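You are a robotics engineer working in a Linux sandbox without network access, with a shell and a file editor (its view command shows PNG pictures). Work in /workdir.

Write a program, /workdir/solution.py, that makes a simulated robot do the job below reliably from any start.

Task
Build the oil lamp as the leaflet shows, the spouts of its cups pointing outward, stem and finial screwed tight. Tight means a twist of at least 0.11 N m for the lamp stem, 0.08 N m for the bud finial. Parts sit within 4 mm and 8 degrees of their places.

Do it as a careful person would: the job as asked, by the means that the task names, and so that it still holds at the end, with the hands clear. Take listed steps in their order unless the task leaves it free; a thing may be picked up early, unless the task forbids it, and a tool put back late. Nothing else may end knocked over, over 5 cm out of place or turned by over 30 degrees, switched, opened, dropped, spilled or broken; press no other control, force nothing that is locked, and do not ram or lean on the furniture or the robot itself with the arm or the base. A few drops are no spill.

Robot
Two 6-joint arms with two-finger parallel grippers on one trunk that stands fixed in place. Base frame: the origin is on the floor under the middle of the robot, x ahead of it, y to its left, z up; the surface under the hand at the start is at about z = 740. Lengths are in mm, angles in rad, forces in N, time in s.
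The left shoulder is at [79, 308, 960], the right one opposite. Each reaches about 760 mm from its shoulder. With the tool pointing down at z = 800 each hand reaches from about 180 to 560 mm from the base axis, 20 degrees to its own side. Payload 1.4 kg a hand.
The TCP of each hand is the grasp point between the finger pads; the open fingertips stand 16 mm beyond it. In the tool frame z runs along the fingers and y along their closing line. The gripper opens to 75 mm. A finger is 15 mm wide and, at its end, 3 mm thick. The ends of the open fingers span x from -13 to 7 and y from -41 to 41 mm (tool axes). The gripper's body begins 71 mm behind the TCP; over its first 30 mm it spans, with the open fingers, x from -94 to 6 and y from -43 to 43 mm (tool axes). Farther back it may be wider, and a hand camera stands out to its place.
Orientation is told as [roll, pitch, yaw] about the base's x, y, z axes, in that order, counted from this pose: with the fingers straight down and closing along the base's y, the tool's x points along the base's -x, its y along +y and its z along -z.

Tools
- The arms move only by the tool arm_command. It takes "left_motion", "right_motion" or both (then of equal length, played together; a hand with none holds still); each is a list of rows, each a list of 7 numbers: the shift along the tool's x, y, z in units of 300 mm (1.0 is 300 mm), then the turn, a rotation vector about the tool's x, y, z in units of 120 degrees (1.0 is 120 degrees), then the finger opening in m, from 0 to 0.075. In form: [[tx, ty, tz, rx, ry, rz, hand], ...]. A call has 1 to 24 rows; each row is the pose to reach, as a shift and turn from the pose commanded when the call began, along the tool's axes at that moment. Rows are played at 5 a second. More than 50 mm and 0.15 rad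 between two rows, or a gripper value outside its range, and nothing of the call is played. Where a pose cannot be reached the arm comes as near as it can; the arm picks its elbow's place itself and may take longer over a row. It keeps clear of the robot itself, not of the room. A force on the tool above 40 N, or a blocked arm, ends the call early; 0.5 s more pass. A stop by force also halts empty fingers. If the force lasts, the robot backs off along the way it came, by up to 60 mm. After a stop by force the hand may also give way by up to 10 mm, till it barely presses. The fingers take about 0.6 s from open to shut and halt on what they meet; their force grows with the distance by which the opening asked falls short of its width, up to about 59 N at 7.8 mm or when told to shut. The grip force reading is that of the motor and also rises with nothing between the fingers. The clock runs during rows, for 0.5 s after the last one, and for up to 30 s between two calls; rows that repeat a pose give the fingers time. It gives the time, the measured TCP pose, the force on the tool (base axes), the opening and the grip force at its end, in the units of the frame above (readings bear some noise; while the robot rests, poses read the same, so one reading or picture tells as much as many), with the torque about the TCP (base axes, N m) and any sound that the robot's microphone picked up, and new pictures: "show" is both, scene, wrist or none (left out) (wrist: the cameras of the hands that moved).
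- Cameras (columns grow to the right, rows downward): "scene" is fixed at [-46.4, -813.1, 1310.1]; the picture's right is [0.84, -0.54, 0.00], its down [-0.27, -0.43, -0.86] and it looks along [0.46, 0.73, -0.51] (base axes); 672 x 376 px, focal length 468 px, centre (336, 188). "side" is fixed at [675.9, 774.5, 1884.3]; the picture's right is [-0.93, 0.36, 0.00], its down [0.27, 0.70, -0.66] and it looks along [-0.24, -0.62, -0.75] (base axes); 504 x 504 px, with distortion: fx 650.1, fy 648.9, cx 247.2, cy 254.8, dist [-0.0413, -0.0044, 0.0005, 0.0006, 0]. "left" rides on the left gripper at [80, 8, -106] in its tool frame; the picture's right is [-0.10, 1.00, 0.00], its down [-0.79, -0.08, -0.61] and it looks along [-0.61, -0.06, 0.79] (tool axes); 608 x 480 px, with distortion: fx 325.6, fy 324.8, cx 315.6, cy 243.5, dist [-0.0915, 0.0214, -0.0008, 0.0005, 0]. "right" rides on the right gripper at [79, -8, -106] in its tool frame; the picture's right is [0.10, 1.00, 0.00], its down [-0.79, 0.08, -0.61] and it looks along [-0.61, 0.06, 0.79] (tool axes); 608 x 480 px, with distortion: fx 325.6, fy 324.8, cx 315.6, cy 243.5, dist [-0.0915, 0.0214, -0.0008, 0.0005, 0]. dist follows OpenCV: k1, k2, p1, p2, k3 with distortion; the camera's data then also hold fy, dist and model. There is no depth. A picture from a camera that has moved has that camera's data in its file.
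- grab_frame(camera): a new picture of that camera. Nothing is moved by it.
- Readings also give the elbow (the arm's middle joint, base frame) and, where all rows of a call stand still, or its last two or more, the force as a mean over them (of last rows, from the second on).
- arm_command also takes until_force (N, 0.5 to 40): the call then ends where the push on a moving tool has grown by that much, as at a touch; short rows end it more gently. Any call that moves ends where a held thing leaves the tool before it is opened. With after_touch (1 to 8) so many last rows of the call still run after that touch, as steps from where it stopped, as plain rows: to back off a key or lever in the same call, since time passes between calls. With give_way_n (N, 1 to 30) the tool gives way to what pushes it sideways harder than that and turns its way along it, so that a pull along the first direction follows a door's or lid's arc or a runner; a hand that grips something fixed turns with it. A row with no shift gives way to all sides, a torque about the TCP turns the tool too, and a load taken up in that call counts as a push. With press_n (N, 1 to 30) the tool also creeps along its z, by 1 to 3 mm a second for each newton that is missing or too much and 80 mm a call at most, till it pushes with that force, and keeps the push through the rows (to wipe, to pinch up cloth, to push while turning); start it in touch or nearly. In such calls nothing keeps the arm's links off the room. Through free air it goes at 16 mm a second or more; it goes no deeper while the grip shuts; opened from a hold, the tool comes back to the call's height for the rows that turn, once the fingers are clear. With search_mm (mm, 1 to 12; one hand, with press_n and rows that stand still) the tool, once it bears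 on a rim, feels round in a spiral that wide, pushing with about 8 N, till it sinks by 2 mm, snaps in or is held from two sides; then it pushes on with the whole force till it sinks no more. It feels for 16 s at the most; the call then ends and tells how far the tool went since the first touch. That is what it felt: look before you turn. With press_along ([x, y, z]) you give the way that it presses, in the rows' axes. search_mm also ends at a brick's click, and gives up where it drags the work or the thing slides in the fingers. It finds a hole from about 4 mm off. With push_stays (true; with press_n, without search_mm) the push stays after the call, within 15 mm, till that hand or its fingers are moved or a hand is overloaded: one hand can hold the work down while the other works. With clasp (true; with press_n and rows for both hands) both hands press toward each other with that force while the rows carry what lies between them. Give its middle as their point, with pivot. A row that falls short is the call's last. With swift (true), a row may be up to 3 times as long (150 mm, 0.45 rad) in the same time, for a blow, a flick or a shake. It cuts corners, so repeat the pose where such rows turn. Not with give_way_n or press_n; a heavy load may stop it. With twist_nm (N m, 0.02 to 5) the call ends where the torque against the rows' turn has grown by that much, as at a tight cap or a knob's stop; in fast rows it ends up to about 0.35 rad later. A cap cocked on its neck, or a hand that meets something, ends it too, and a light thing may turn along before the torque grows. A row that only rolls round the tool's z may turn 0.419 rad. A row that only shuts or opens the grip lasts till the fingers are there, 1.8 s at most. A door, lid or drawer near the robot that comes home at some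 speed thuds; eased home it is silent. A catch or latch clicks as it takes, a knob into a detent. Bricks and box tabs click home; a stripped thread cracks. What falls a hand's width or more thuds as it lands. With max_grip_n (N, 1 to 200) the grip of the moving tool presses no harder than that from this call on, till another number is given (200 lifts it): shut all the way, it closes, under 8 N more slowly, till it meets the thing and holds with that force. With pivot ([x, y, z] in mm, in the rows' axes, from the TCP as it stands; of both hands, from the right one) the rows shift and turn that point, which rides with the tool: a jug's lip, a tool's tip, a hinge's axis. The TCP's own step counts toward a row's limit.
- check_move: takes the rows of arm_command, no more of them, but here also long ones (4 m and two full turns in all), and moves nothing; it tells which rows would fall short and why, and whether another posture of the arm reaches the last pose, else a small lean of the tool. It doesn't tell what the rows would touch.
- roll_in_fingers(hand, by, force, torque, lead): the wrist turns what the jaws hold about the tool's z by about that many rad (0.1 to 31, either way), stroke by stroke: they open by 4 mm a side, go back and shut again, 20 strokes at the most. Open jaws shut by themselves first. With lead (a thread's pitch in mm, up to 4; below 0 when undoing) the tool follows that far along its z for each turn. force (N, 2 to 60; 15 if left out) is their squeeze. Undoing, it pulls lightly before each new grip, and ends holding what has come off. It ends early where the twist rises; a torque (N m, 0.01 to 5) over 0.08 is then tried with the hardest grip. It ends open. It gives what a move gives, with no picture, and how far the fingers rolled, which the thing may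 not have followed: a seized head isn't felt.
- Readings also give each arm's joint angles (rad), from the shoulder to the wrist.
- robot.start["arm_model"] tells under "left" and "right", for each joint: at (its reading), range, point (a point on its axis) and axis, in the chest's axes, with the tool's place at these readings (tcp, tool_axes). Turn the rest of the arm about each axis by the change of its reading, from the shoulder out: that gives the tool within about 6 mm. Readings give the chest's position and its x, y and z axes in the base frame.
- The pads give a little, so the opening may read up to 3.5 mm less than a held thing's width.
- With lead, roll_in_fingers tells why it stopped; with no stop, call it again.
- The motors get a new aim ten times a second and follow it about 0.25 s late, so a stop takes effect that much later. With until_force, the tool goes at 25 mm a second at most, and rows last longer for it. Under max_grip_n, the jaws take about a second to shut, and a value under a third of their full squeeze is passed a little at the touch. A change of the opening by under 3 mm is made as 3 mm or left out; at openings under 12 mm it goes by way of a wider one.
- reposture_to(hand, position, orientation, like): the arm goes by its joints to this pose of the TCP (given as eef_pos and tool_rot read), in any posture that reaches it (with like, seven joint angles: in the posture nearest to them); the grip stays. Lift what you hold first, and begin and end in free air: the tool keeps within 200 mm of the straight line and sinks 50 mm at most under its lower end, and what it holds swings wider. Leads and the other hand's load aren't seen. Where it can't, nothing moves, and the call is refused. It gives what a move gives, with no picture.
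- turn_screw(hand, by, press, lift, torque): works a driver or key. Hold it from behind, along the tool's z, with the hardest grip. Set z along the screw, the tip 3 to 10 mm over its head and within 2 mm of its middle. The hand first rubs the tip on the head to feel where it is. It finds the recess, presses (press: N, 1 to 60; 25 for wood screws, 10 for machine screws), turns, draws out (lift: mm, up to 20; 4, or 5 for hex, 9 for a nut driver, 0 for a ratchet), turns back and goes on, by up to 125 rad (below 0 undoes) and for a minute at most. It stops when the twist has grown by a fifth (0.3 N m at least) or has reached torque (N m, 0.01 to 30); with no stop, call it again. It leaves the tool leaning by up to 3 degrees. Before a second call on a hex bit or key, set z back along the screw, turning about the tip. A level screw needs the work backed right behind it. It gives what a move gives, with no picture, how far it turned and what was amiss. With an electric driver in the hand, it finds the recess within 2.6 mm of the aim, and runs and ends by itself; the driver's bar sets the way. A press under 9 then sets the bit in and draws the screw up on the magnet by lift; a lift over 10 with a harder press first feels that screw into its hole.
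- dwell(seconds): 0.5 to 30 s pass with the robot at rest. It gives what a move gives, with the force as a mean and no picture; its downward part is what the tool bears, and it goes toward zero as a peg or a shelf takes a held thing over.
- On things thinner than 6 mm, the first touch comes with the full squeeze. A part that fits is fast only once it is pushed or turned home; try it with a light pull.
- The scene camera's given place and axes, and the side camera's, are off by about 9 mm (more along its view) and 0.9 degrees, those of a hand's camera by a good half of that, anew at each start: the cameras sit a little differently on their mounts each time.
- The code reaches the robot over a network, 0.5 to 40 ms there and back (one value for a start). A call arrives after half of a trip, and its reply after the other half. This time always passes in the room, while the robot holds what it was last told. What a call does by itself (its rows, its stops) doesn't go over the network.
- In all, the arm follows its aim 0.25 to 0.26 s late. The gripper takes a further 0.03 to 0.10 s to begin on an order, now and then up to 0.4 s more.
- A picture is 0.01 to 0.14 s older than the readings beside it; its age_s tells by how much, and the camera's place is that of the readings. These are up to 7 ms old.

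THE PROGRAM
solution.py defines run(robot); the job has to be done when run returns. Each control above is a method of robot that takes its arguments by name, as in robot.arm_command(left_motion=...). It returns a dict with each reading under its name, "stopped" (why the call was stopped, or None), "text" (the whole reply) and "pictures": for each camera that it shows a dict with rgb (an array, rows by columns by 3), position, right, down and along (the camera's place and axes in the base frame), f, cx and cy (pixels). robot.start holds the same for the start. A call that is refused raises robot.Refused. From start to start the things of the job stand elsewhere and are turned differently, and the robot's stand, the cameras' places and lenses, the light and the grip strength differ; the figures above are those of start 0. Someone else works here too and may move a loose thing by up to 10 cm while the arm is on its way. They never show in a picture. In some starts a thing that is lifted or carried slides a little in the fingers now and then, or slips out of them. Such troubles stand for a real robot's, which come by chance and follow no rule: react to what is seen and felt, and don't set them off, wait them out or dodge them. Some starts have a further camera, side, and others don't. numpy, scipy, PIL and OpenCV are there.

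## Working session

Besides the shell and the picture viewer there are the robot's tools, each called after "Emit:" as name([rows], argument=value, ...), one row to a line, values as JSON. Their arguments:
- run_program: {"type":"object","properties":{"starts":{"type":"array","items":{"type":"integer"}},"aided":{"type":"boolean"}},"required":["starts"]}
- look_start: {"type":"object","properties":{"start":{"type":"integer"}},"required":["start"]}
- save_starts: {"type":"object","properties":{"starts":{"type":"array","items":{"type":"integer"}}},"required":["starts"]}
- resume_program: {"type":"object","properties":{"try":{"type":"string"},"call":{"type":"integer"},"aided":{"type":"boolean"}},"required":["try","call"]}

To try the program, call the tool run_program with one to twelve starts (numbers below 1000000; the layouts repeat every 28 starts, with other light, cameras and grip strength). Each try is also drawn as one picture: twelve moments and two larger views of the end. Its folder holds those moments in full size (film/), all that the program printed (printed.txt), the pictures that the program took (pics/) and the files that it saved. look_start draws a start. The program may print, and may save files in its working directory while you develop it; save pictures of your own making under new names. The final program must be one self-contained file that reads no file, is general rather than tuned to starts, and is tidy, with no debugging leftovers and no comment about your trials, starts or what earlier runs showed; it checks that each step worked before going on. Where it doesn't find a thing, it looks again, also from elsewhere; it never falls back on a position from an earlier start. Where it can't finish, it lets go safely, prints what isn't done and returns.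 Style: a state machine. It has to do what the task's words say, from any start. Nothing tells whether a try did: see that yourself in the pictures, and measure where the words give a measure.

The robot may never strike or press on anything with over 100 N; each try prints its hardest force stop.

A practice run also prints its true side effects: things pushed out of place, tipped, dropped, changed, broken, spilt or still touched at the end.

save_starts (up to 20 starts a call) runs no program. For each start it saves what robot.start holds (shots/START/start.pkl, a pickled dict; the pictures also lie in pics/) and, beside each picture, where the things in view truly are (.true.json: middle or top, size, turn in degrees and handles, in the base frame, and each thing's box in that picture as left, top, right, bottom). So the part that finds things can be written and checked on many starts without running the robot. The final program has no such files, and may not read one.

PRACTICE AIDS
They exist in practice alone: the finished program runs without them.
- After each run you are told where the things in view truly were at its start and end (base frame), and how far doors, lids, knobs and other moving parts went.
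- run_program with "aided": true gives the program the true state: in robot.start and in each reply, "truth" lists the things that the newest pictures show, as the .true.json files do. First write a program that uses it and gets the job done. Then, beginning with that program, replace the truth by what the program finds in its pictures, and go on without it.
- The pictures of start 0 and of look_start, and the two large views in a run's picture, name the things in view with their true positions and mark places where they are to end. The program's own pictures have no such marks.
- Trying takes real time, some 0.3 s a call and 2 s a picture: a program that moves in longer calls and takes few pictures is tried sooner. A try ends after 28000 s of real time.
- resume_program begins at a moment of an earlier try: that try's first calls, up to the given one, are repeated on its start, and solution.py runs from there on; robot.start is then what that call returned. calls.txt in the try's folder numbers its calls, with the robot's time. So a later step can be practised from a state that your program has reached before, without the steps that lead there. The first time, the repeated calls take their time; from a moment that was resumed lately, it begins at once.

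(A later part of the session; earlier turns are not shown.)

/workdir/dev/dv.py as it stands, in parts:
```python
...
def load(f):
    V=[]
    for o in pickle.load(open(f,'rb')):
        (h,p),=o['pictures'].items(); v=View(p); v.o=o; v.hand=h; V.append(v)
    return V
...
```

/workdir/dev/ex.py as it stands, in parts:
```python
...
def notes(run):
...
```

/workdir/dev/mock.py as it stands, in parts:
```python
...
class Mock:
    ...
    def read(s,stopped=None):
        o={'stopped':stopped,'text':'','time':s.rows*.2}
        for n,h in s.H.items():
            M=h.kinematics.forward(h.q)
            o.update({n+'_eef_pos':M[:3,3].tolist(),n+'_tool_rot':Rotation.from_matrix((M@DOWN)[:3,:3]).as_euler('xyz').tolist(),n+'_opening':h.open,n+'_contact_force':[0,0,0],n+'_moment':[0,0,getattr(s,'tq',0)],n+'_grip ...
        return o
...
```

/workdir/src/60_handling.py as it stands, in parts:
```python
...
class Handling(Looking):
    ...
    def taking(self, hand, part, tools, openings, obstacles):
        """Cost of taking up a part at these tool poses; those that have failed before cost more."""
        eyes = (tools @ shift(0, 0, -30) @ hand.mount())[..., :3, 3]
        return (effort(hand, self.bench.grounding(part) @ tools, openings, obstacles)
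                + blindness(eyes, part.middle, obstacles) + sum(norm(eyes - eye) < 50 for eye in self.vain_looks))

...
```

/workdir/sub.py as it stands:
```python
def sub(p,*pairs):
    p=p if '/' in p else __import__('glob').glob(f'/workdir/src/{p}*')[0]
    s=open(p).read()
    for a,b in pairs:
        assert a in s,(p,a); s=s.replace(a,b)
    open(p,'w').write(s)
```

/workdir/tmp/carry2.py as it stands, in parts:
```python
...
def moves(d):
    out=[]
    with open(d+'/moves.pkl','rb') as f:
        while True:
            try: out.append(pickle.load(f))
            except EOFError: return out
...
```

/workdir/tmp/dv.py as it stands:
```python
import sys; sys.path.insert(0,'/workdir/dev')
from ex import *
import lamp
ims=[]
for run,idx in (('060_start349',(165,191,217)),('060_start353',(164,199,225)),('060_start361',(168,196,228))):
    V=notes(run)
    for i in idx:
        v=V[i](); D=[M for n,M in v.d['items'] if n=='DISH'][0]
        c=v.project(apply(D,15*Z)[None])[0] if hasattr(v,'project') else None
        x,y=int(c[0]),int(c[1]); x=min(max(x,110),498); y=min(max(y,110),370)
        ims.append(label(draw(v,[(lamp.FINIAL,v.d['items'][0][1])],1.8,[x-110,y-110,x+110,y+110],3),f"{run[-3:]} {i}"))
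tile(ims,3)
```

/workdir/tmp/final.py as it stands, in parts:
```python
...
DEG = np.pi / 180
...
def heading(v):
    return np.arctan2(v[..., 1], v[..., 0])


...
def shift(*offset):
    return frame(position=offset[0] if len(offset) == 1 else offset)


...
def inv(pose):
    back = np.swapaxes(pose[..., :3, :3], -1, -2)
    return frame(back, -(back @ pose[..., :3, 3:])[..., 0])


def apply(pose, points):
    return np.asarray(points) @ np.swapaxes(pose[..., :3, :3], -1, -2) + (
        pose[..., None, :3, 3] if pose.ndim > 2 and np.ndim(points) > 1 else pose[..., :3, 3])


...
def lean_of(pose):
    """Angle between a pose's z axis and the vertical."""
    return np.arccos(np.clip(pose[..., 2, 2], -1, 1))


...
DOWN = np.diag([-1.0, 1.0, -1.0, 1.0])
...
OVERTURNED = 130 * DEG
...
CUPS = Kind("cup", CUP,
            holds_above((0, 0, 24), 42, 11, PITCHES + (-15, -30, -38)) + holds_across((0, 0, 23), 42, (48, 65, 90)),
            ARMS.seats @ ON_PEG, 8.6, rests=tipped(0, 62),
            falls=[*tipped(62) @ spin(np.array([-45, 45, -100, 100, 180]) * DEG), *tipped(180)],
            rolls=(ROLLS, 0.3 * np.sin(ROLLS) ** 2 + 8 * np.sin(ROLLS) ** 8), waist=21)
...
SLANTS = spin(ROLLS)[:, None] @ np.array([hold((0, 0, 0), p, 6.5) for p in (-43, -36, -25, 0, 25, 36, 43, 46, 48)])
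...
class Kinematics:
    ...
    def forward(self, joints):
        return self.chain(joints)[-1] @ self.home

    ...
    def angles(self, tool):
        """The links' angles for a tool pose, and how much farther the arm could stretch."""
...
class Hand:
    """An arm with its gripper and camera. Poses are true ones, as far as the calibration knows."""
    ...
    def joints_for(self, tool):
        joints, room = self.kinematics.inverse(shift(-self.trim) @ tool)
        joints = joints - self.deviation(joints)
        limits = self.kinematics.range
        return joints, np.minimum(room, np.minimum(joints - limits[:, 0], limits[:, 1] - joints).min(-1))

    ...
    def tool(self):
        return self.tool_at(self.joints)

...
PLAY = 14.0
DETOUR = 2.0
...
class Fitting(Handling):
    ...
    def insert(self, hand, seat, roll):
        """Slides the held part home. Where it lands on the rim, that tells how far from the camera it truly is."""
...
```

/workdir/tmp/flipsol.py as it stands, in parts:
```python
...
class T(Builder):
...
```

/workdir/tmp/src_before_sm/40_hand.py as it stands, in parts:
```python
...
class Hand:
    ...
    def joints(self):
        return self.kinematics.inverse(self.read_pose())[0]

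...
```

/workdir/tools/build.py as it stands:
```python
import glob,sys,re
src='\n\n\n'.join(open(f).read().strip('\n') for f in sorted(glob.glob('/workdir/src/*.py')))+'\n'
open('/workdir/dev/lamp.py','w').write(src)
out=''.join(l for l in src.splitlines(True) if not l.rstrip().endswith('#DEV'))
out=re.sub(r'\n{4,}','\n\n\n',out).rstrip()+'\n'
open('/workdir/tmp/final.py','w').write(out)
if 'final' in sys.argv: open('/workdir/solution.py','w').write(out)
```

```bash
cd /workdir; sed -n '/# Readings/,$p' src/40_hand* | cut -c1-160 | grep -v "#DEV"; python - <<'E'
import sys,pickle; sys.path.insert(0,'dev')
from ex import *
f=open('runs/063_start432/moves.pkl','rb'); M=[]
while True:
    try: M.append(pickle.load(f))
    except EOFError: break
h=Hand.__new__(Hand)
print(np.shape(M[-1][1]),np.shape(M[-1][2]))
for i,m in enumerate(M):
    if m[0]=='left' and i>235 and i<300: print(i,len(m[1]),'want',np.round(m[1][-1],2),'aim',m[2][-1].round(2),'got',np.round(m[3],2),m[4])
E
```

```text
    # Readings

    def reading(self, what):
        return self.reply[f"{self.name}_{what}"]

    def take(self, reply):
        self.reply = reply
        axes = Rotation.from_euler("xyz", self.reading("tool_rot")).as_matrix()
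        self.joints = self.kinematics.inverse(frame(axes, self.reading("eef_pos")) @ DOWN)[0]

    @property
    def tool(self):
        return self.tool_at(self.joints)

    def look(self):
        """A picture. It counts only once the arm has come to rest, which a stretched arm does later than it reads."""
        time.sleep(np.interp(self.kinematics.angles(self.kinematics.forward(self.joints))[1], [6, 18], [1.5, 0]))
        for _ in range(6):
            time.sleep(0.15)
            before, view = self.tool, View(self.robot.grab_frame(camera=self.name)["pictures"][self.name])
            self.joints = self.kinematics.inverse(inv(self.camera_bias) @ view.given @ inv(self.given_mount))[0]
            if norm(step_of(inv(before) @ self.tool) * np.repeat([1, 200], 3)) < 1:
                break
        view.hand, view.joints, view.opening, view.last_row = self, self.joints, self.reading("opening"), 345
        self.locate(view)
        return view

    def locate(self, view):
        view.tool = self.tool_at(view.joints)
        view.pose = view.tool @ self.mount()
        view.blockers = [(finger_shape(view.opening), view.tool)]

    # Moves

    def command(self, steps, **options):
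        """Plays small steps (n x 6) from the commanded pose, which a stop or a shortfall resets for both arms."""
        rows = np.c_[steps / np.repeat([300, 120 * DEG], 3), np.full(len(steps), self.asked / 1000)]
        self.take(self.robot.arm_command(**{self.name + "_motion": rows.tolist()}, **options))
        short = [key for key in self.reply if "out of reach" in key]
        if self.reply["stopped"] or short:
            for hand in (self, self.partner):
                hand.take(self.reply)
                hand.aim, hand.synced = hand.joints, False
            if not self.reply["stopped"]:
                return OutOfReach(short[0])
            resisted = "twist_nm" in options and any(word in self.reply["stopped"] for word in ("twist", "torque"))
            return (Resisted if resisted else Interrupted)(self.reply["stopped"])

    def sync(self):
        """Makes the commanded pose known again, which needs free air. Till then the measured pose stands for it."""
        if not self.synced:
            self.aim, pose = self.joints, self.kinematics.forward(self.joints)
            with contextlib.suppress(self.robot.Refused):
                self.take(self.robot.reposture_to(
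                    hand=self.name, position=pose[:3, 3].tolist(),
                    orientation=Rotation.from_matrix((pose @ DOWN)[:3, :3]).as_euler("xyz").tolist(),
                    like=list(self.reading("joint angles"))))
                self.synced = True

    def play(self, aims, hold=1, **options):
        """Leads the motors through these joint angles."""
        aims = np.r_[aims, np.tile(aims[-1], (hold, 1))]
        for first in range(0, len(aims), 24):
            part = aims[first:first + 24]
            steps = step_of(inv(self.kinematics.forward(self.aim)) @ self.kinematics.forward(part))
            trouble = self.command(steps, **options)
            if trouble:
                raise trouble
            self.aim = part[-1]

    def bearing(self, joints):
        """The aim at which the motors would hold these joint angles under the held part, were there no friction."""
        if not self.part:
            return joints
        middle = apply(self.held, self.part.kind.shape.centre)
        heights = apply(self.kinematics.forward(joints + 1e-5 * np.eye(7, 6)), middle)[:, 2]
        return joints + self.part.kind.weight * (heights[:6] - heights[6]) / 1e-5 / STIFFNESS

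    def paced(self, start, goal, pace):
        """Joint angles for the rows of one leg. The straighter the elbow, the slower it goes, lest the hand trail."""
        shares = np.linspace(0, 1, 17)
        poses = self.kinematics.forward(start + np.outer(shares, goal - start))
        steps, slack = step_of(inv(poses[:-1]) @ poses[1:]), self.kinematics.angles(poses)[1]
        elbow = abs(goal - start)[2] / len(steps) / np.clip(np.minimum(slack[:-1], slack[1:]) / 320, *ELBOW_PACES)
        least = max(norm(steps[:, :3]).max() / pace, norm(steps[:, 3:]).max() / 0.14, 1e-6)
        rows = np.r_[0, np.cumsum(elbow.clip(least))]
        return start + np.outer(np.interp(np.linspace(0, rows[-1], int(rows[-1]) + 2)[1:], rows, shares), goal - start)

    def follow(self, path, pace=40.0, hold=1, **options):
        """Runs along joint angles, with the aim ahead of each joint by what its friction takes."""
        path = np.r_[[self.joints], path]
        lead, aims = self.aim - self.bearing(self.joints), [self.aim]
        for before, after in zip(path, path[1:]):
            lead = np.clip(lead + 4 * (after - before), *self.lags)
            goal = np.clip(self.bearing(after) + lead, *(self.kinematics.range + [0.01, -0.01]).T)
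            aims += list(self.paced(aims[-1], goal, pace))
        self.play(np.array(aims[1:]), hold, **options)
        with open("moves.pkl", "ab") as f: __import__("pickle").dump((self.name, path, np.array(aims), self.joints, hold, self.part and self.part.kind.name), f)
        return lead

    def line(self, tool, pace=15.0, hold=1, touching=False):
        """Moves the tool straight to a pose; in free air it learns how far the joints lag."""
        start, before = self.tool, self.joints
        step = step_of(inv(start) @ tool)
        count = int(max(norm(step[:3]) / pace, norm(step[3:]) / 0.12)) + 1
        joints, room = self.joints_for(start @ nudge(np.linspace(0, 1, count + 1)[1:, None] * step))
        if room.min() < -0.005:
            raise OutOfReach("out of reach")
        lead = self.follow(joints, 45.0, hold)
        if not touching:
            learnt = (self.lags == lead) & (abs(self.joints - before) > 0.008)
            self.lags += 0.4 * learnt * np.clip(self.aim - self.bearing(self.joints) - lead, -0.008, 0.008)

    def creep(self, step):
        """Turns the sticky wrist joints by a small step, with short taps whose strength it learns."""
        goal = self.joints + step
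        for _ in range(9):
            before = self.joints
            off = (goal - before).clip(-0.05, 0.05) * (abs(goal - before) > FINE)
            if not off.any():
                break
            aim = np.r_[self.aim[:3], (self.bearing(before) + self.lags.mean(0))[3:]] + off
            way = (off > 0).astype(int), range(6)
            self.play(np.array([aim + np.sign(off) * (self.taps[way] + abs(off).clip(max=0.008)), aim]), 0)
            share = np.divide(self.joints - before, off, out=np.ones(6), where=off != 0)
            stuck = (share < 0.3) & (self.taps[way] > 0.027) & (np.sign(off) * (self.lags - LAGS).mean(0) < 0.024)
            self.lags += 0.004 * np.sign(off) * stuck
            self.taps[way] = np.clip(self.taps[way] + 0.0015 * (share < 0.3) - 0.002 * (share > 1.7), 0.006, 0.035)

    def relax(self):
        """Stops pushing: aims each joint at the middle of the play that its friction gives it."""
        self.play((self.bearing(self.joints) + self.lags.mean(0))[None], 0)

    def grip(self, opening, **options):
        self.asked = float(np.clip(opening, 0, OPEN))
        self.command(np.zeros((2, 6)), **options)
        return self.reading("opening")


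def calibrate(hands, sightings, fingers, places):
    """Fits the hands' errors and the base's places (x, y, turn) to what the cameras saw.

    A sighting is (hand, place's index, joints, base in the camera's frame, whitening matrix);
    fingers holds (hand, tool in the camera's frame, whitening matrix).
    """
    count = len(hands) * len(ERROR_SPREAD)
    seen = [[np.array(column) for column in zip(*(s[1:] for s in sightings if s[0] is hand))] for hand in hands]

    def misfit(values):
        errors, spots = values[:count].reshape(len(hands), -1) * ERROR_SPREAD, values[count:].reshape(-1, 3)
        bases = standing(spots)
        parts = [values[:count], (spots - np.reshape(places, (-1, 3))).ravel() * 0.01]
        for hand, error, data in zip(hands, errors, seen):
            parts += [white @ step_of(inv(local) @ inv(hand.mount(error)))
                      for who, local, white in fingers if who is hand]
            if data:
                index, joints, local, white = data
                off = step_of(inv(local) @ inv(hand.tool_at(joints, error) @ hand.mount(error)) @ bases[index])
                off = (white @ off[..., None])[..., 0]
                parts.append((off / (1 + (norm(off)[:, None] / 5) ** 2) ** 0.25).ravel())
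        return np.concatenate(parts)

    start = np.r_[np.ravel([hand.errors / ERROR_SPREAD for hand in hands]), np.ravel(places)]
    values = least_squares(misfit, start, x_scale="jac", max_nfev=8).x
    for hand, errors in zip(hands, values[:count].reshape(len(hands), -1) * ERROR_SPREAD):
        hand.errors, hand.trim = errors, hand.trim_for(errors)
    return list(values[count:].reshape(-1, 3))


def whitening(information, slack):
    """Matrix that scales a fit's error to unit size, allowing for slack (modes) besides the picture's noise."""
    covariance = np.linalg.inv(information + 1e-6 * np.eye(6)) * 4 + slack @ slack.T
    return np.linalg.cholesky(np.linalg.inv(covariance)).T


(2, 6) (18, 6)
250 4 want [0.85 0.23 1.77 0.7  1.58 0.01] aim [ 0.84  0.25  1.75  0.72  1.57 -0.  ] got [0.85 0.24 1.77 0.71 1.58 0.01] 1
251 2 want [0.81 0.47 1.39 1.05 1.58 0.4 ] aim [0.8  0.5  1.37 1.07 1.56 0.42] got [0.81 0.48 1.38 1.06 1.57 0.4 ] 1
252 4 want [ 0.14 -0.12  2.92 -0.31  1.16 -0.5 ] aim [ 0.13 -0.15  2.93 -0.32  1.15 -0.51] got [ 0.14 -0.15  2.92 -0.3   1.16 -0.5 ] 2
253 4 want [ 0.17  0.1   2.91 -0.53  1.13 -0.49] aim [ 0.18  0.13  2.89 -0.54  1.12 -0.48] got [ 0.17  0.12  2.9  -0.52  1.13 -0.48] 2
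254 3 want [ 0.21  0.17  2.91 -0.61  1.16 -0.45] aim [ 0.22  0.19  2.91 -0.62  1.17 -0.44] got [ 0.21  0.18  2.91 -0.61  1.16 -0.45] 1
255 6 want [ 0.11 -0.1   2.94 -0.34  1.1  -0.53] aim [ 0.1  -0.13  2.94 -0.33  1.09 -0.54] got [ 0.11 -0.11  2.93 -0.34  1.11 -0.53] 2
256 4 want [0.85 0.23 1.77 0.7  1.58 0.01] aim [0.86 0.25 1.75 0.72 1.59 0.02] got [0.86 0.23 1.77 0.7  1.58 0.01] 1
257 2 want [0.8  0.21 1.8  0.69 1.56 0.4 ] aim [0.8  0.18 1.81 0.68 1.55 0.41] got [0.8  0.2  1.8  0.69 1.56 0.39] 1
258 4 want [-1.02  0.07  1.66  1.38  1.58 -0.06] aim [-1.03  0.05  1.64  1.4   1.6  -0.07] got [-1.03  0.06  1.66  1.38  1.59 -0.06] 0
288 2 want [-0.56  0.67  2.09  0.8   0.99  0.88] aim [-0.55  0.69  2.1   0.79  0.97  0.89] got [-0.56  0.68  2.1   0.8   0.99  0.88] 2
289 4 want [-0.51  0.7   2.17  0.67  0.96  0.94] aim [-0.5   0.72  2.17  0.66  0.95  0.95] got [-0.51  0.7   2.16  0.68  0.96  0.94] 2
290 3 want [-0.49  0.72  2.18  0.63  0.95  0.96] aim [-0.48  0.73  2.19  0.61  0.94  0.97] got [-0.49  0.72  2.18  0.62  0.95  0.96] 1
291 4 want [-0.47  0.73  2.19  0.58  0.94  0.98] aim [-0.46  0.75  2.2   0.57  0.93  1.  ] got [-0.47  0.73  2.19  0.58  0.94  0.99] 1
292 6 want [-0.47  0.62  2.2   0.69  0.94  0.99] aim [-0.46  0.59  2.21  0.71  0.93  1.  ] got [-0.47  0.61  2.2   0.69  0.94  0.99] 2
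293 4 want [0.86 0.02 1.94 0.33 1.58 0.02] aim [ 0.86 -0.01  1.94  0.31  1.59  0.01] got [0.86 0.01 1.93 0.33 1.58 0.02] 2
294 5 want [0.85 0.02 1.99 0.26 1.58 0.02] aim [0.85 0.03 1.99 0.24 1.59 0.01] got [0.85 0.03 1.99 0.27 1.58 0.02] 1
295 4 want [0.85 0.05 2.03 0.21 1.57 0.02] aim [0.84 0.03 2.03 0.18 1.58 0.03] got [0.85 0.05 2.02 0.21 1.57 0.03] 1
296 5 want [0.85 0.03 1.98 0.26 1.57 0.03] aim [ 0.84 -0.    1.95  0.26  1.58  0.03] got [0.85 0.03 1.97 0.26 1.57 0.03] 1
297 4 want [0.85 0.03 1.98 0.28 1.58 0.02] aim [0.86 0.01 1.99 0.28 1.59 0.02] got [0.85 0.03 1.97 0.28 1.58 0.03] 1
298 4 want [0.85 0.05 2.03 0.21 1.57 0.02] aim [0.86 0.02 2.04 0.18 1.58 0.01] got [0.85 0.04 2.02 0.22 1.57 0.02] 1
299 2 want [0.86 0.04 2.02 0.23 1.58 0.02] aim [0.86 0.04 2.   0.23 1.59 0.01] got [0.86 0.04 2.02 0.22 1.57 0.02] 1
```

```bash
cd /workdir; python - <<'E'
import sys,pickle; sys.path.insert(0,'dev')
from ex import *
V=notes('063_start432')
class R: start=pickle.load(open('shots/12/start.pkl','rb'))
h=Hand(R,'left')
for i in (261,311,312):
    v=V[i](); q=v.d['joints']; T=h.kinematics.forward(q)
    print(i,'q',np.round(q,2),'read',T[:3,3].round(0),'true',v.tool[:3,3].round(0))
    for n,M in (('read',T),('true',v.tool)):
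        B=apply(M@shift(0,0,18*(i==312)),np.array([[0,0,0],[-44,0,-90],[-44,0,-166],[-44,0,-230],[87,0,-116]]))
        print('   ',n,B.round(0).tolist())
print(h.kinematics.range.round(2))
E
sed -n '/def obstacles/,/^class Obst/p' src/50_bench*; grep -c . runs/063_start432/calls.txt; grep -n "stop" runs/063_start432/calls.txt | head; tail -5 runs/063_start432/printed.txt
```

```text
261 q [-0.05  0.26  2.42  0.5   0.83 -1.64] read [307. 233. 795.] true [307. 233. 796.]
    read [[307.0, 233.0, 795.0], [307.0, 261.0, 892.0], [307.0, 312.0, 948.0], [307.0, 355.0, 995.0], [307.0, 375.0, 823.0]]
    true [[307.0, 233.0, 796.0], [308.0, 262.0, 892.0], [309.0, 314.0, 947.0], [309.0, 358.0, 994.0], [307.0, 375.0, 821.0]]
311 q [ 0.13 -0.15  2.92 -0.3   1.16 -0.5 ] read [293. 221. 806.] true [292. 222. 805.]
    read [[293.0, 221.0, 806.0], [269.0, 241.0, 901.0], [230.0, 277.0, 956.0], [198.0, 308.0, 1002.0], [190.0, 321.0, 829.0]]
    true [[292.0, 222.0, 805.0], [270.0, 243.0, 900.0], [232.0, 279.0, 955.0], [201.0, 310.0, 1001.0], [190.0, 323.0, 829.0]]
312 q [ 0.17  0.12  2.9  -0.52  1.13 -0.49] read [297. 207. 777.] true [296. 208. 775.]
    read [[305.0, 197.0, 764.0], [286.0, 221.0, 859.0], [251.0, 260.0, 914.0], [221.0, 293.0, 960.0], [207.0, 302.0, 787.0]]
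    true [[304.0, 198.0, 762.0], [286.0, 222.0, 858.0], [252.0, 262.0, 913.0], [224.0, 295.0, 960.0], [207.0, 303.0, 787.0]]
[[-2.58  3.02]
 [-1.54  2.06]
 [ 0.03  3.05]
 [-1.54  1.54]
 [ 0.03  3.11]
 [-2.06  2.06]]
    def obstacles(self, *without, later=False):
        shapes = self.shapes(*without) + (self.reserved() if later else [])
        edge = np.zeros((1, 3)) if self.board is None else apply(self.board, BOARD_EDGE)
        return Obstacles(np.concatenate([edge, *(apply(pose, shape.skin) for shape, pose in shapes)]), self)


class Obstacles:
1019
```

```bash
cd /workdir; cat > tmp/q3.py <<'E'
import sys,pickle,glob; import numpy as np
H=np.zeros(8,int); runs=0; top=[]
for d in sorted(glob.glob('runs/05[5-9]_*')+glob.glob('runs/06[23]_*')):
    f=open(d+'/moves.pkl','rb'); M=[]
    while True:
        try: M.append(pickle.load(f))
        except EOFError: break
    q=np.array([m[3] for m in M]); H+=np.histogram(q[:,2],[0,2.4,2.5,2.6,2.7,2.8,2.85,2.9,3.1])[0]; runs+=1
    t=open(d+'/out.txt').read()
    if q[:,2].max()>2.75 or 'of reach' in t or 'limit at' in t: print(d[5:],q[q[:,2].argmax()].round(2),(q[:,2]>2.75).sum(),t.count('of reach'),t.count('limit at'))
print(runs,H)
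E
python tmp/q3.py; grep -h "of reach\|limit at" runs/04[6-9]*/out.txt runs/05*/out.txt runs/06*/out.txt | cut -c1-100 | sort | uniq -c; sed -n '/^def route/,/^class /p' src/50_bench*
```

```text
055_start271 [ 0.14 -0.84  2.76  0.78  1.71 -0.92] 1 0 0
055_start275 [-0.46  0.43  2.86 -0.57  0.74  1.65] 3 0 0
056_start305 [ 0.03  0.1   2.87 -0.37  2.33  0.79] 3 0 0
057_start319 [0.42 0.35 2.51 0.25 2.34 1.44] 0 1 0
058_start349 [ 0.41  0.04  2.88 -0.42  1.15 -0.52] 5 0 0
058_start357 [ 0.49 -0.55  2.36  0.66  1.48  0.36] 0 0 1
059_start363 [-0.1   0.15  2.66  0.33  1.6   0.93] 0 1 0
059_start370 [ 0.56 -0.29  2.81 -0.26  2.03  0.37] 10 0 0
062_start418 [ 0.16  0.15  2.79 -0.71  1.66  0.06] 1 0 0
063_start432 [ 0.11 -0.11  2.93 -0.34  1.11 -0.53] 4 2 1
063_start441 [-0.2   0.06  2.83 -0.52  1.4  -0.16] 2 0 0
063_start449 [ 0.42  0.07  2.8  -0.56  1.5  -0.08] 3 0 0
52 [15330   206   147    68    18    11     5     4]
      1 lay_down: left hand out of reach, approached as far as the arm can
      1 lay_down: out of reach
      1 lay_down: right hand out of reach, approached as far as the arm can
      1 lay_down: stopped in row 13 (left hand): the force on the tool passed its limit at 40 N (the reading
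      4 pick: left hand out of reach, approached as far as the arm can
      4 pick: right hand out of reach, approached as far as the arm can
      1 pick: stopped in row 4 (left hand): the force on the tool passed its limit at 40 N (the readings are
      1 pick: stopped in row 9 (left hand): the force on the tool passed its limit at 40 N (the readings are
def route(hand, goal, obstacles):
    """Joint angles that lead to a tool pose round the obstacles, and the pace that suits their clearance.

    A held part is kept over the board as far as may be.
    """
    balls = hand_balls(hand)
    ends = np.array([hand.tool, goal])
    at_ends = obstacles.clearance(ends, balls)

    def clear(tools):
        away = norm(apply(tools, balls[::12, :3])[:, None] - apply(ends, balls[::12, :3])).max(-1)
        wanted = np.minimum(margin, (at_ends - 2 + margin / 88 * away).min(1))
        return (np.isfinite(hand.strain(tools)) | (away.min(1) < 25)) & (obstacles.clearance(tools, balls) >= wanted)

    def clear_between(a, b):
        return clear(hand.tool_at(np.linspace(nodes[a], nodes[b], int(lengths[a, b] / 12) + 1))).all()

    for margin, scattered, pace in ((22, 30 * bool(hand.part), 40), (12, 40, 22), (5, 80, 10)):
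        vias = np.concatenate([waypoints(hand, end, scattered) for end in ends])
        vias = np.r_[ends, vias[np.isfinite(hand.strain(vias)) & clear(vias)]]
        nodes = hand.joints_for(vias)[0]
        lengths = norm((nodes[:, None] - nodes) * [400, 400, 300, 150, 100, 30]) + 30
        costs = lengths.copy()
        if hand.part:
            loads = apply(vias @ hand.held, hand.part.kind.shape.centre)
            costs *= 1 + obstacles.bench.brink(np.linspace(loads[:, None], loads, 7)).mean(0)
        free = functools.cache(clear_between)
        for _ in range(500):
            onward, path = dijkstra(costs, indices=1, return_predecessors=True)[1], [0]
            while onward[path[-1]] >= 0:
                path.append(onward[path[-1]])
            blocked = next((leg for leg in zip(path, path[1:]) if not free(*leg)), None)
            if not blocked:
                break
            costs[blocked] = costs[blocked[::-1]] = np.inf
        if path[-1] == 1 and not blocked:
            if margin < 22: note("route", None, [], margin, len(path), _)  #DEV
            return nodes[np.repeat(path, 2)[2:-1]], pace
    __import__("pickle").dump((hand.name, hand.errors, ends, balls, obstacles.tree.data), open("noway.pkl", "wb"))  #DEV
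    raise OutOfReach("no free way for the arm")
```

```bash
cd /workdir; python - <<'E'
from sub import sub
sub('40',("""        room = self.joints_for(tools)[1]
        balls = apply(tools, [[0""","""        joints, room = self.joints_for(tools)
        balls = apply(tools, [[0"""),
("""        overreach = np.maximum(-self.kinematics.angles(tools)[1], 0)
        cost = np.maximum(1 - room / 0.25, 0) ** 2 + 2 * np.maximum(1 - gap / 35, 0) ** 2 + (overreach / 14) ** 2
""","""        overreach, folding = np.maximum(-self.kinematics.angles(tools)[1], 0), np.maximum(joints[..., 2] - 2.65, 0)
        cost = np.maximum(1 - room / 0.25, 0) ** 2 + 2 * np.maximum(1 - gap / 35, 0) ** 2
        cost += (overreach / 14) ** 2 + (folding / 0.15) ** 2
"""))
sub('60',('''        """Each hand's best makeshift grasp for laying a part elsewhere: askew across it, or by its ends.

        The farther the fingers are turned from the part's top, the more often it has to be laid down till it stands.
        """
        kind, obstacles = part.kind, self.bench.obstacles(part)
        for hand in self.hands if kind.waist else []:
            waist = apply(part.pose, (kind.waist - 5 * (lean_of(part.pose) > OVERTURNED)) * Z)
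            poses = (inv(part.pose) @ shift(waist) @ SLANTS).reshape(-1, 4, 4)
''','''        """Each hand's best makeshift grasp for laying a part elsewhere: askew across it, or by its ends."""
        kind, obstacles, overturned = part.kind, self.bench.obstacles(part), lean_of(part.pose) > OVERTURNED
        for hand in self.hands if kind.waist else []:
            tools = (shift(apply(part.pose, (kind.waist - 5 * overturned) * Z)) @ SLANTS).reshape(-1, 4, 4)
            poses = inv(part.pose) @ tools
'''),
("self.taking(hand, part, part.pose @ poses, widths + PLAY + 5","self.taking(hand, part, tools, widths + PLAY + 5"),
('''            costs += np.interp(lean_of(poses @ DOWN) / DEG, [44, 54, 138, 150], [0, 1, 1, 4]) * DETOUR * (kind is CUPS)
            costs += np.interp(heading(poses[:, :3, 1]) - np.pi / 2, kind.rolls, kind.roll_costs, period=2 * np.pi) / 8
''','''            if kind is CUPS:
                further_rests = np.interp(lean_of(poses @ DOWN) / DEG, [44, 54, 144, 156], [0, 1, 1, 4])
                on_spout, low_camera = poses[:, 0, 1] ** 2, tools[:, 2, 0] < 0
                costs += DETOUR * further_rests + on_spout + 2 * overturned * low_camera
'''),
('''        """The resting pose for the held part that serves best for what is still to be done with it."""
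''','''        """The resting pose for the held part that serves best for what is still to be done with it.

        Failing a proper one, the part is laid as it is held. An overturned cup is let go on its rim, to topple.
        """
'''))
E
python tools/build.py; python tools/lint.py | grep -v undefined; sed -n '/def skew_grasps/,/def fitting_efforts/p;/def best_rest/,/def set_down/p' src/60*; cat tmp/flipsol.py | head -12; grep -n "def joints_for" -A8 src/40*
```

```text
    def skew_grasps(self, part, fitting):
        """Each hand's best makeshift grasp for laying a part elsewhere: askew across it, or by its ends."""
        kind, obstacles, overturned = part.kind, self.bench.obstacles(part), lean_of(part.pose) > OVERTURNED
        for hand in self.hands if kind.waist else []:
            tools = (shift(apply(part.pose, (kind.waist - 5 * overturned) * Z)) @ SLANTS).reshape(-1, 4, 4)
            poses = inv(part.pose) @ tools
            endwise = (abs(poses[:, 2, 1]) > 0.97) & (kind is FINIALS)
            skews = np.where(endwise, norm(poses[:, :2, 1]), abs(poses[:, 2, 1]))
            widths = np.where(endwise, np.ptp(kind.shape.points[:, 2]), kind.widths[0])
            costs = self.taking(hand, part, tools, widths + PLAY + 5 * np.round(6 * skews), obstacles)
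            costs += np.where(skews < 0.75, 8 * skews ** 2 + endwise * (3 + 20 * skews ** 2), np.inf)
            if kind is CUPS:
                further_rests = np.interp(lean_of(poses @ DOWN) / DEG, [44, 54, 144, 156], [0, 1, 1, 4])
                on_spout, low_camera = poses[:, 0, 1] ** 2, tools[:, 2, 0] < 0
                costs += DETOUR * further_rests + on_spout + 2 * overturned * low_camera
            best = costs.argmin()
            yield Grasp(costs[best] + 1 + DETOUR + fitting.min(), hand, part, poses[best], widths[best], skews[best])

    def fitting_efforts(self, kind, bench):
    def best_rest(self, hand, fitting):
        """The resting pose for the held part that serves best for what is still to be done with it.

        Failing a proper one, the part is laid as it is held. An overturned cup is let go on its rim, to topple.
        """
        part, kind, obstacles = hand.part, hand.part.kind, self.bench.obstacles(later=not self.cramped)

        def bother(poses):
            tools = poses @ inv(hand.held)
            camera_room = obstacles.tree.query((tools @ hand.mount())[..., :3, 3], distance_upper_bound=45)[0]
            return (effort(hand, tools, hand.width + PLAY, obstacles) + self.crowding(kind, poses, obstacles)
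                    + 2 * (camera_room < 45) + norm(tools[..., :3, 3] - hand.tool[:3, 3]) / 2000
                    + sum(0.7 * (norm(poses[..., :3, 3] - spot) < 70) for spot in self.rest_spots))

        poses, left, onward = self.roadmap(part, fitting)
        spots = apply(poses, kind.shape.centre)[..., None, :] * [1, 1, 0] + BOARD * Z
        rolls = np.zeros(1) if kind is ARMS else np.array([0.5, -0.5]) * np.pi - heading(inv(hand.held)[:3, 1])
        poses = kind.resting(frame(poses[..., None, :3, :3]) @ spin(rolls), spots)
        costs = bother(poses) + np.minimum(left, 20)[..., None]
        choices = list(zip(costs.ravel(), poses.reshape(-1, 4, 4)))
        makeshifts = [2 * [frame((hand.tool @ hand.held)[:3, :3])]] if costs.min(initial=np.inf) > 6 else []
        if kind is CUPS and lean_of(hand.tool @ hand.held) > OVERTURNED:
            makeshifts += [tipped(lean, 62) @ spin(roll) for lean in (88, 98) for roll in rolls]
        for released, settled in makeshifts:
            laid = kind.resting(DIRECTIONS[:, None] @ released, spots[:, 0, 0, 0])
            for direction, poses, costs in zip(DIRECTIONS, laid, bother(laid)):
                for k in np.argsort(costs)[:min(4, np.isfinite(costs).sum())]:
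                    lying = Part(kind, kind.resting(direction @ settled, spots[k, 0, 0, 0]))
                    left = self.pick_efforts(lying, obstacles) + np.minimum(fitting, onward)[..., None]
                    choices.append((costs[k] + min(left.min(), 20) + 2, poses[k]))
        cost, pose = min(choices, key=lambda choice: choice[0], default=(np.inf, None))
        if not np.isfinite(cost):
            self.cramped += 1
            raise Interrupted(f"no room to set the {kind.name} down")
        note("set down", None, [], kind.name, hand.name, pose[:3, 3], lean_of(pose) / DEG, cost, len(spots))  #DEV
        return pose

    def set_down(self, hand, fitting):
import sys,traceback; sys.path.insert(0,'/workdir/dev')
from ex import *
class T(Builder):
    want=None; done=False
    def best_rest(s,hand,fitting):
        if s.want is None: return super().best_rest(hand,fitting)
        kind=CUPS; ob=s.bench.obstacles(later=True); spots=s.free_spots(kind,ob)
        rolls=np.array([.5,-.5])*np.pi-heading(inv(hand.held)[:3,1])
        P=kind.resting((DIRECTIONS[:,None,None]@tipped(*s.want)[:,None]@spin(rolls)).reshape(-1,1,4,4),spots)
        tools=P@inv(hand.held); c=effort(hand,tools,56,ob)+s.crowding(kind,P,ob)+norm(tools[...,:3,3]-hand.tool[:3,3])/500
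        print('TEST rest',c.min()); return P.reshape(-1,4,4)[c.argmin()]
    def choose(s):
132:    def joints_for(self, tool):
133-        joints, room = self.kinematics.inverse(shift(-self.trim) @ tool)
134-        joints = joints - self.deviation(joints)
135-        limits = self.kinematics.range
136-        return joints, np.minimum(room, np.minimum(joints - limits[:, 0], limits[:, 1] - joints).min(-1))
137-
138-    def strain(self, tools):
139-        """Cost of tool poses near the joints' limits or the robot's stand; infinite beyond them."""
140-        joints, room = self.joints_for(tools)
```

```bash
cd /workdir && ls && ls runs | tail -8 && cat tmp/devsol.py && python tools/build.py && python tools/lint.py | grep -v undefined; wc -l src/* tmp/final.py
```

```text
data
dev
mock
pics
runs
shots
solution.py
src
start0
sub.py
tmp
tools
062_start404
062_start411
062_start418
062_start428
063_start432
063_start441
063_start444
063_start449
import sys,traceback; sys.path.insert(0,'/workdir/dev')
from ex import *
def run(robot):
    sys.stdout=open('out.txt','w',buffering=1); t0=time.time(); b=None
    try: b=Builder(robot); b.run()
    except Exception: print(traceback.format_exc())
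    print('REAL',time.time()-t0,'RSS',__import__('resource').getrusage(0).ru_maxrss//1000)
    if robot.start.get('truth') is not None: verdict(robot)
   103 src/10_geometry.py
    14 src/15_dev.py
   113 src/20_mesh.py
    61 src/25_parts.py
   131 src/27_kinds.py
   241 src/30_vision.py
   328 src/40_hand.py
   213 src/50_bench.py
   420 src/55_looking.py
   264 src/60_handling.py
   308 src/70_fitting.py
   339 src/80_states.py
  2474 tmp/final.py
  5009 total
```

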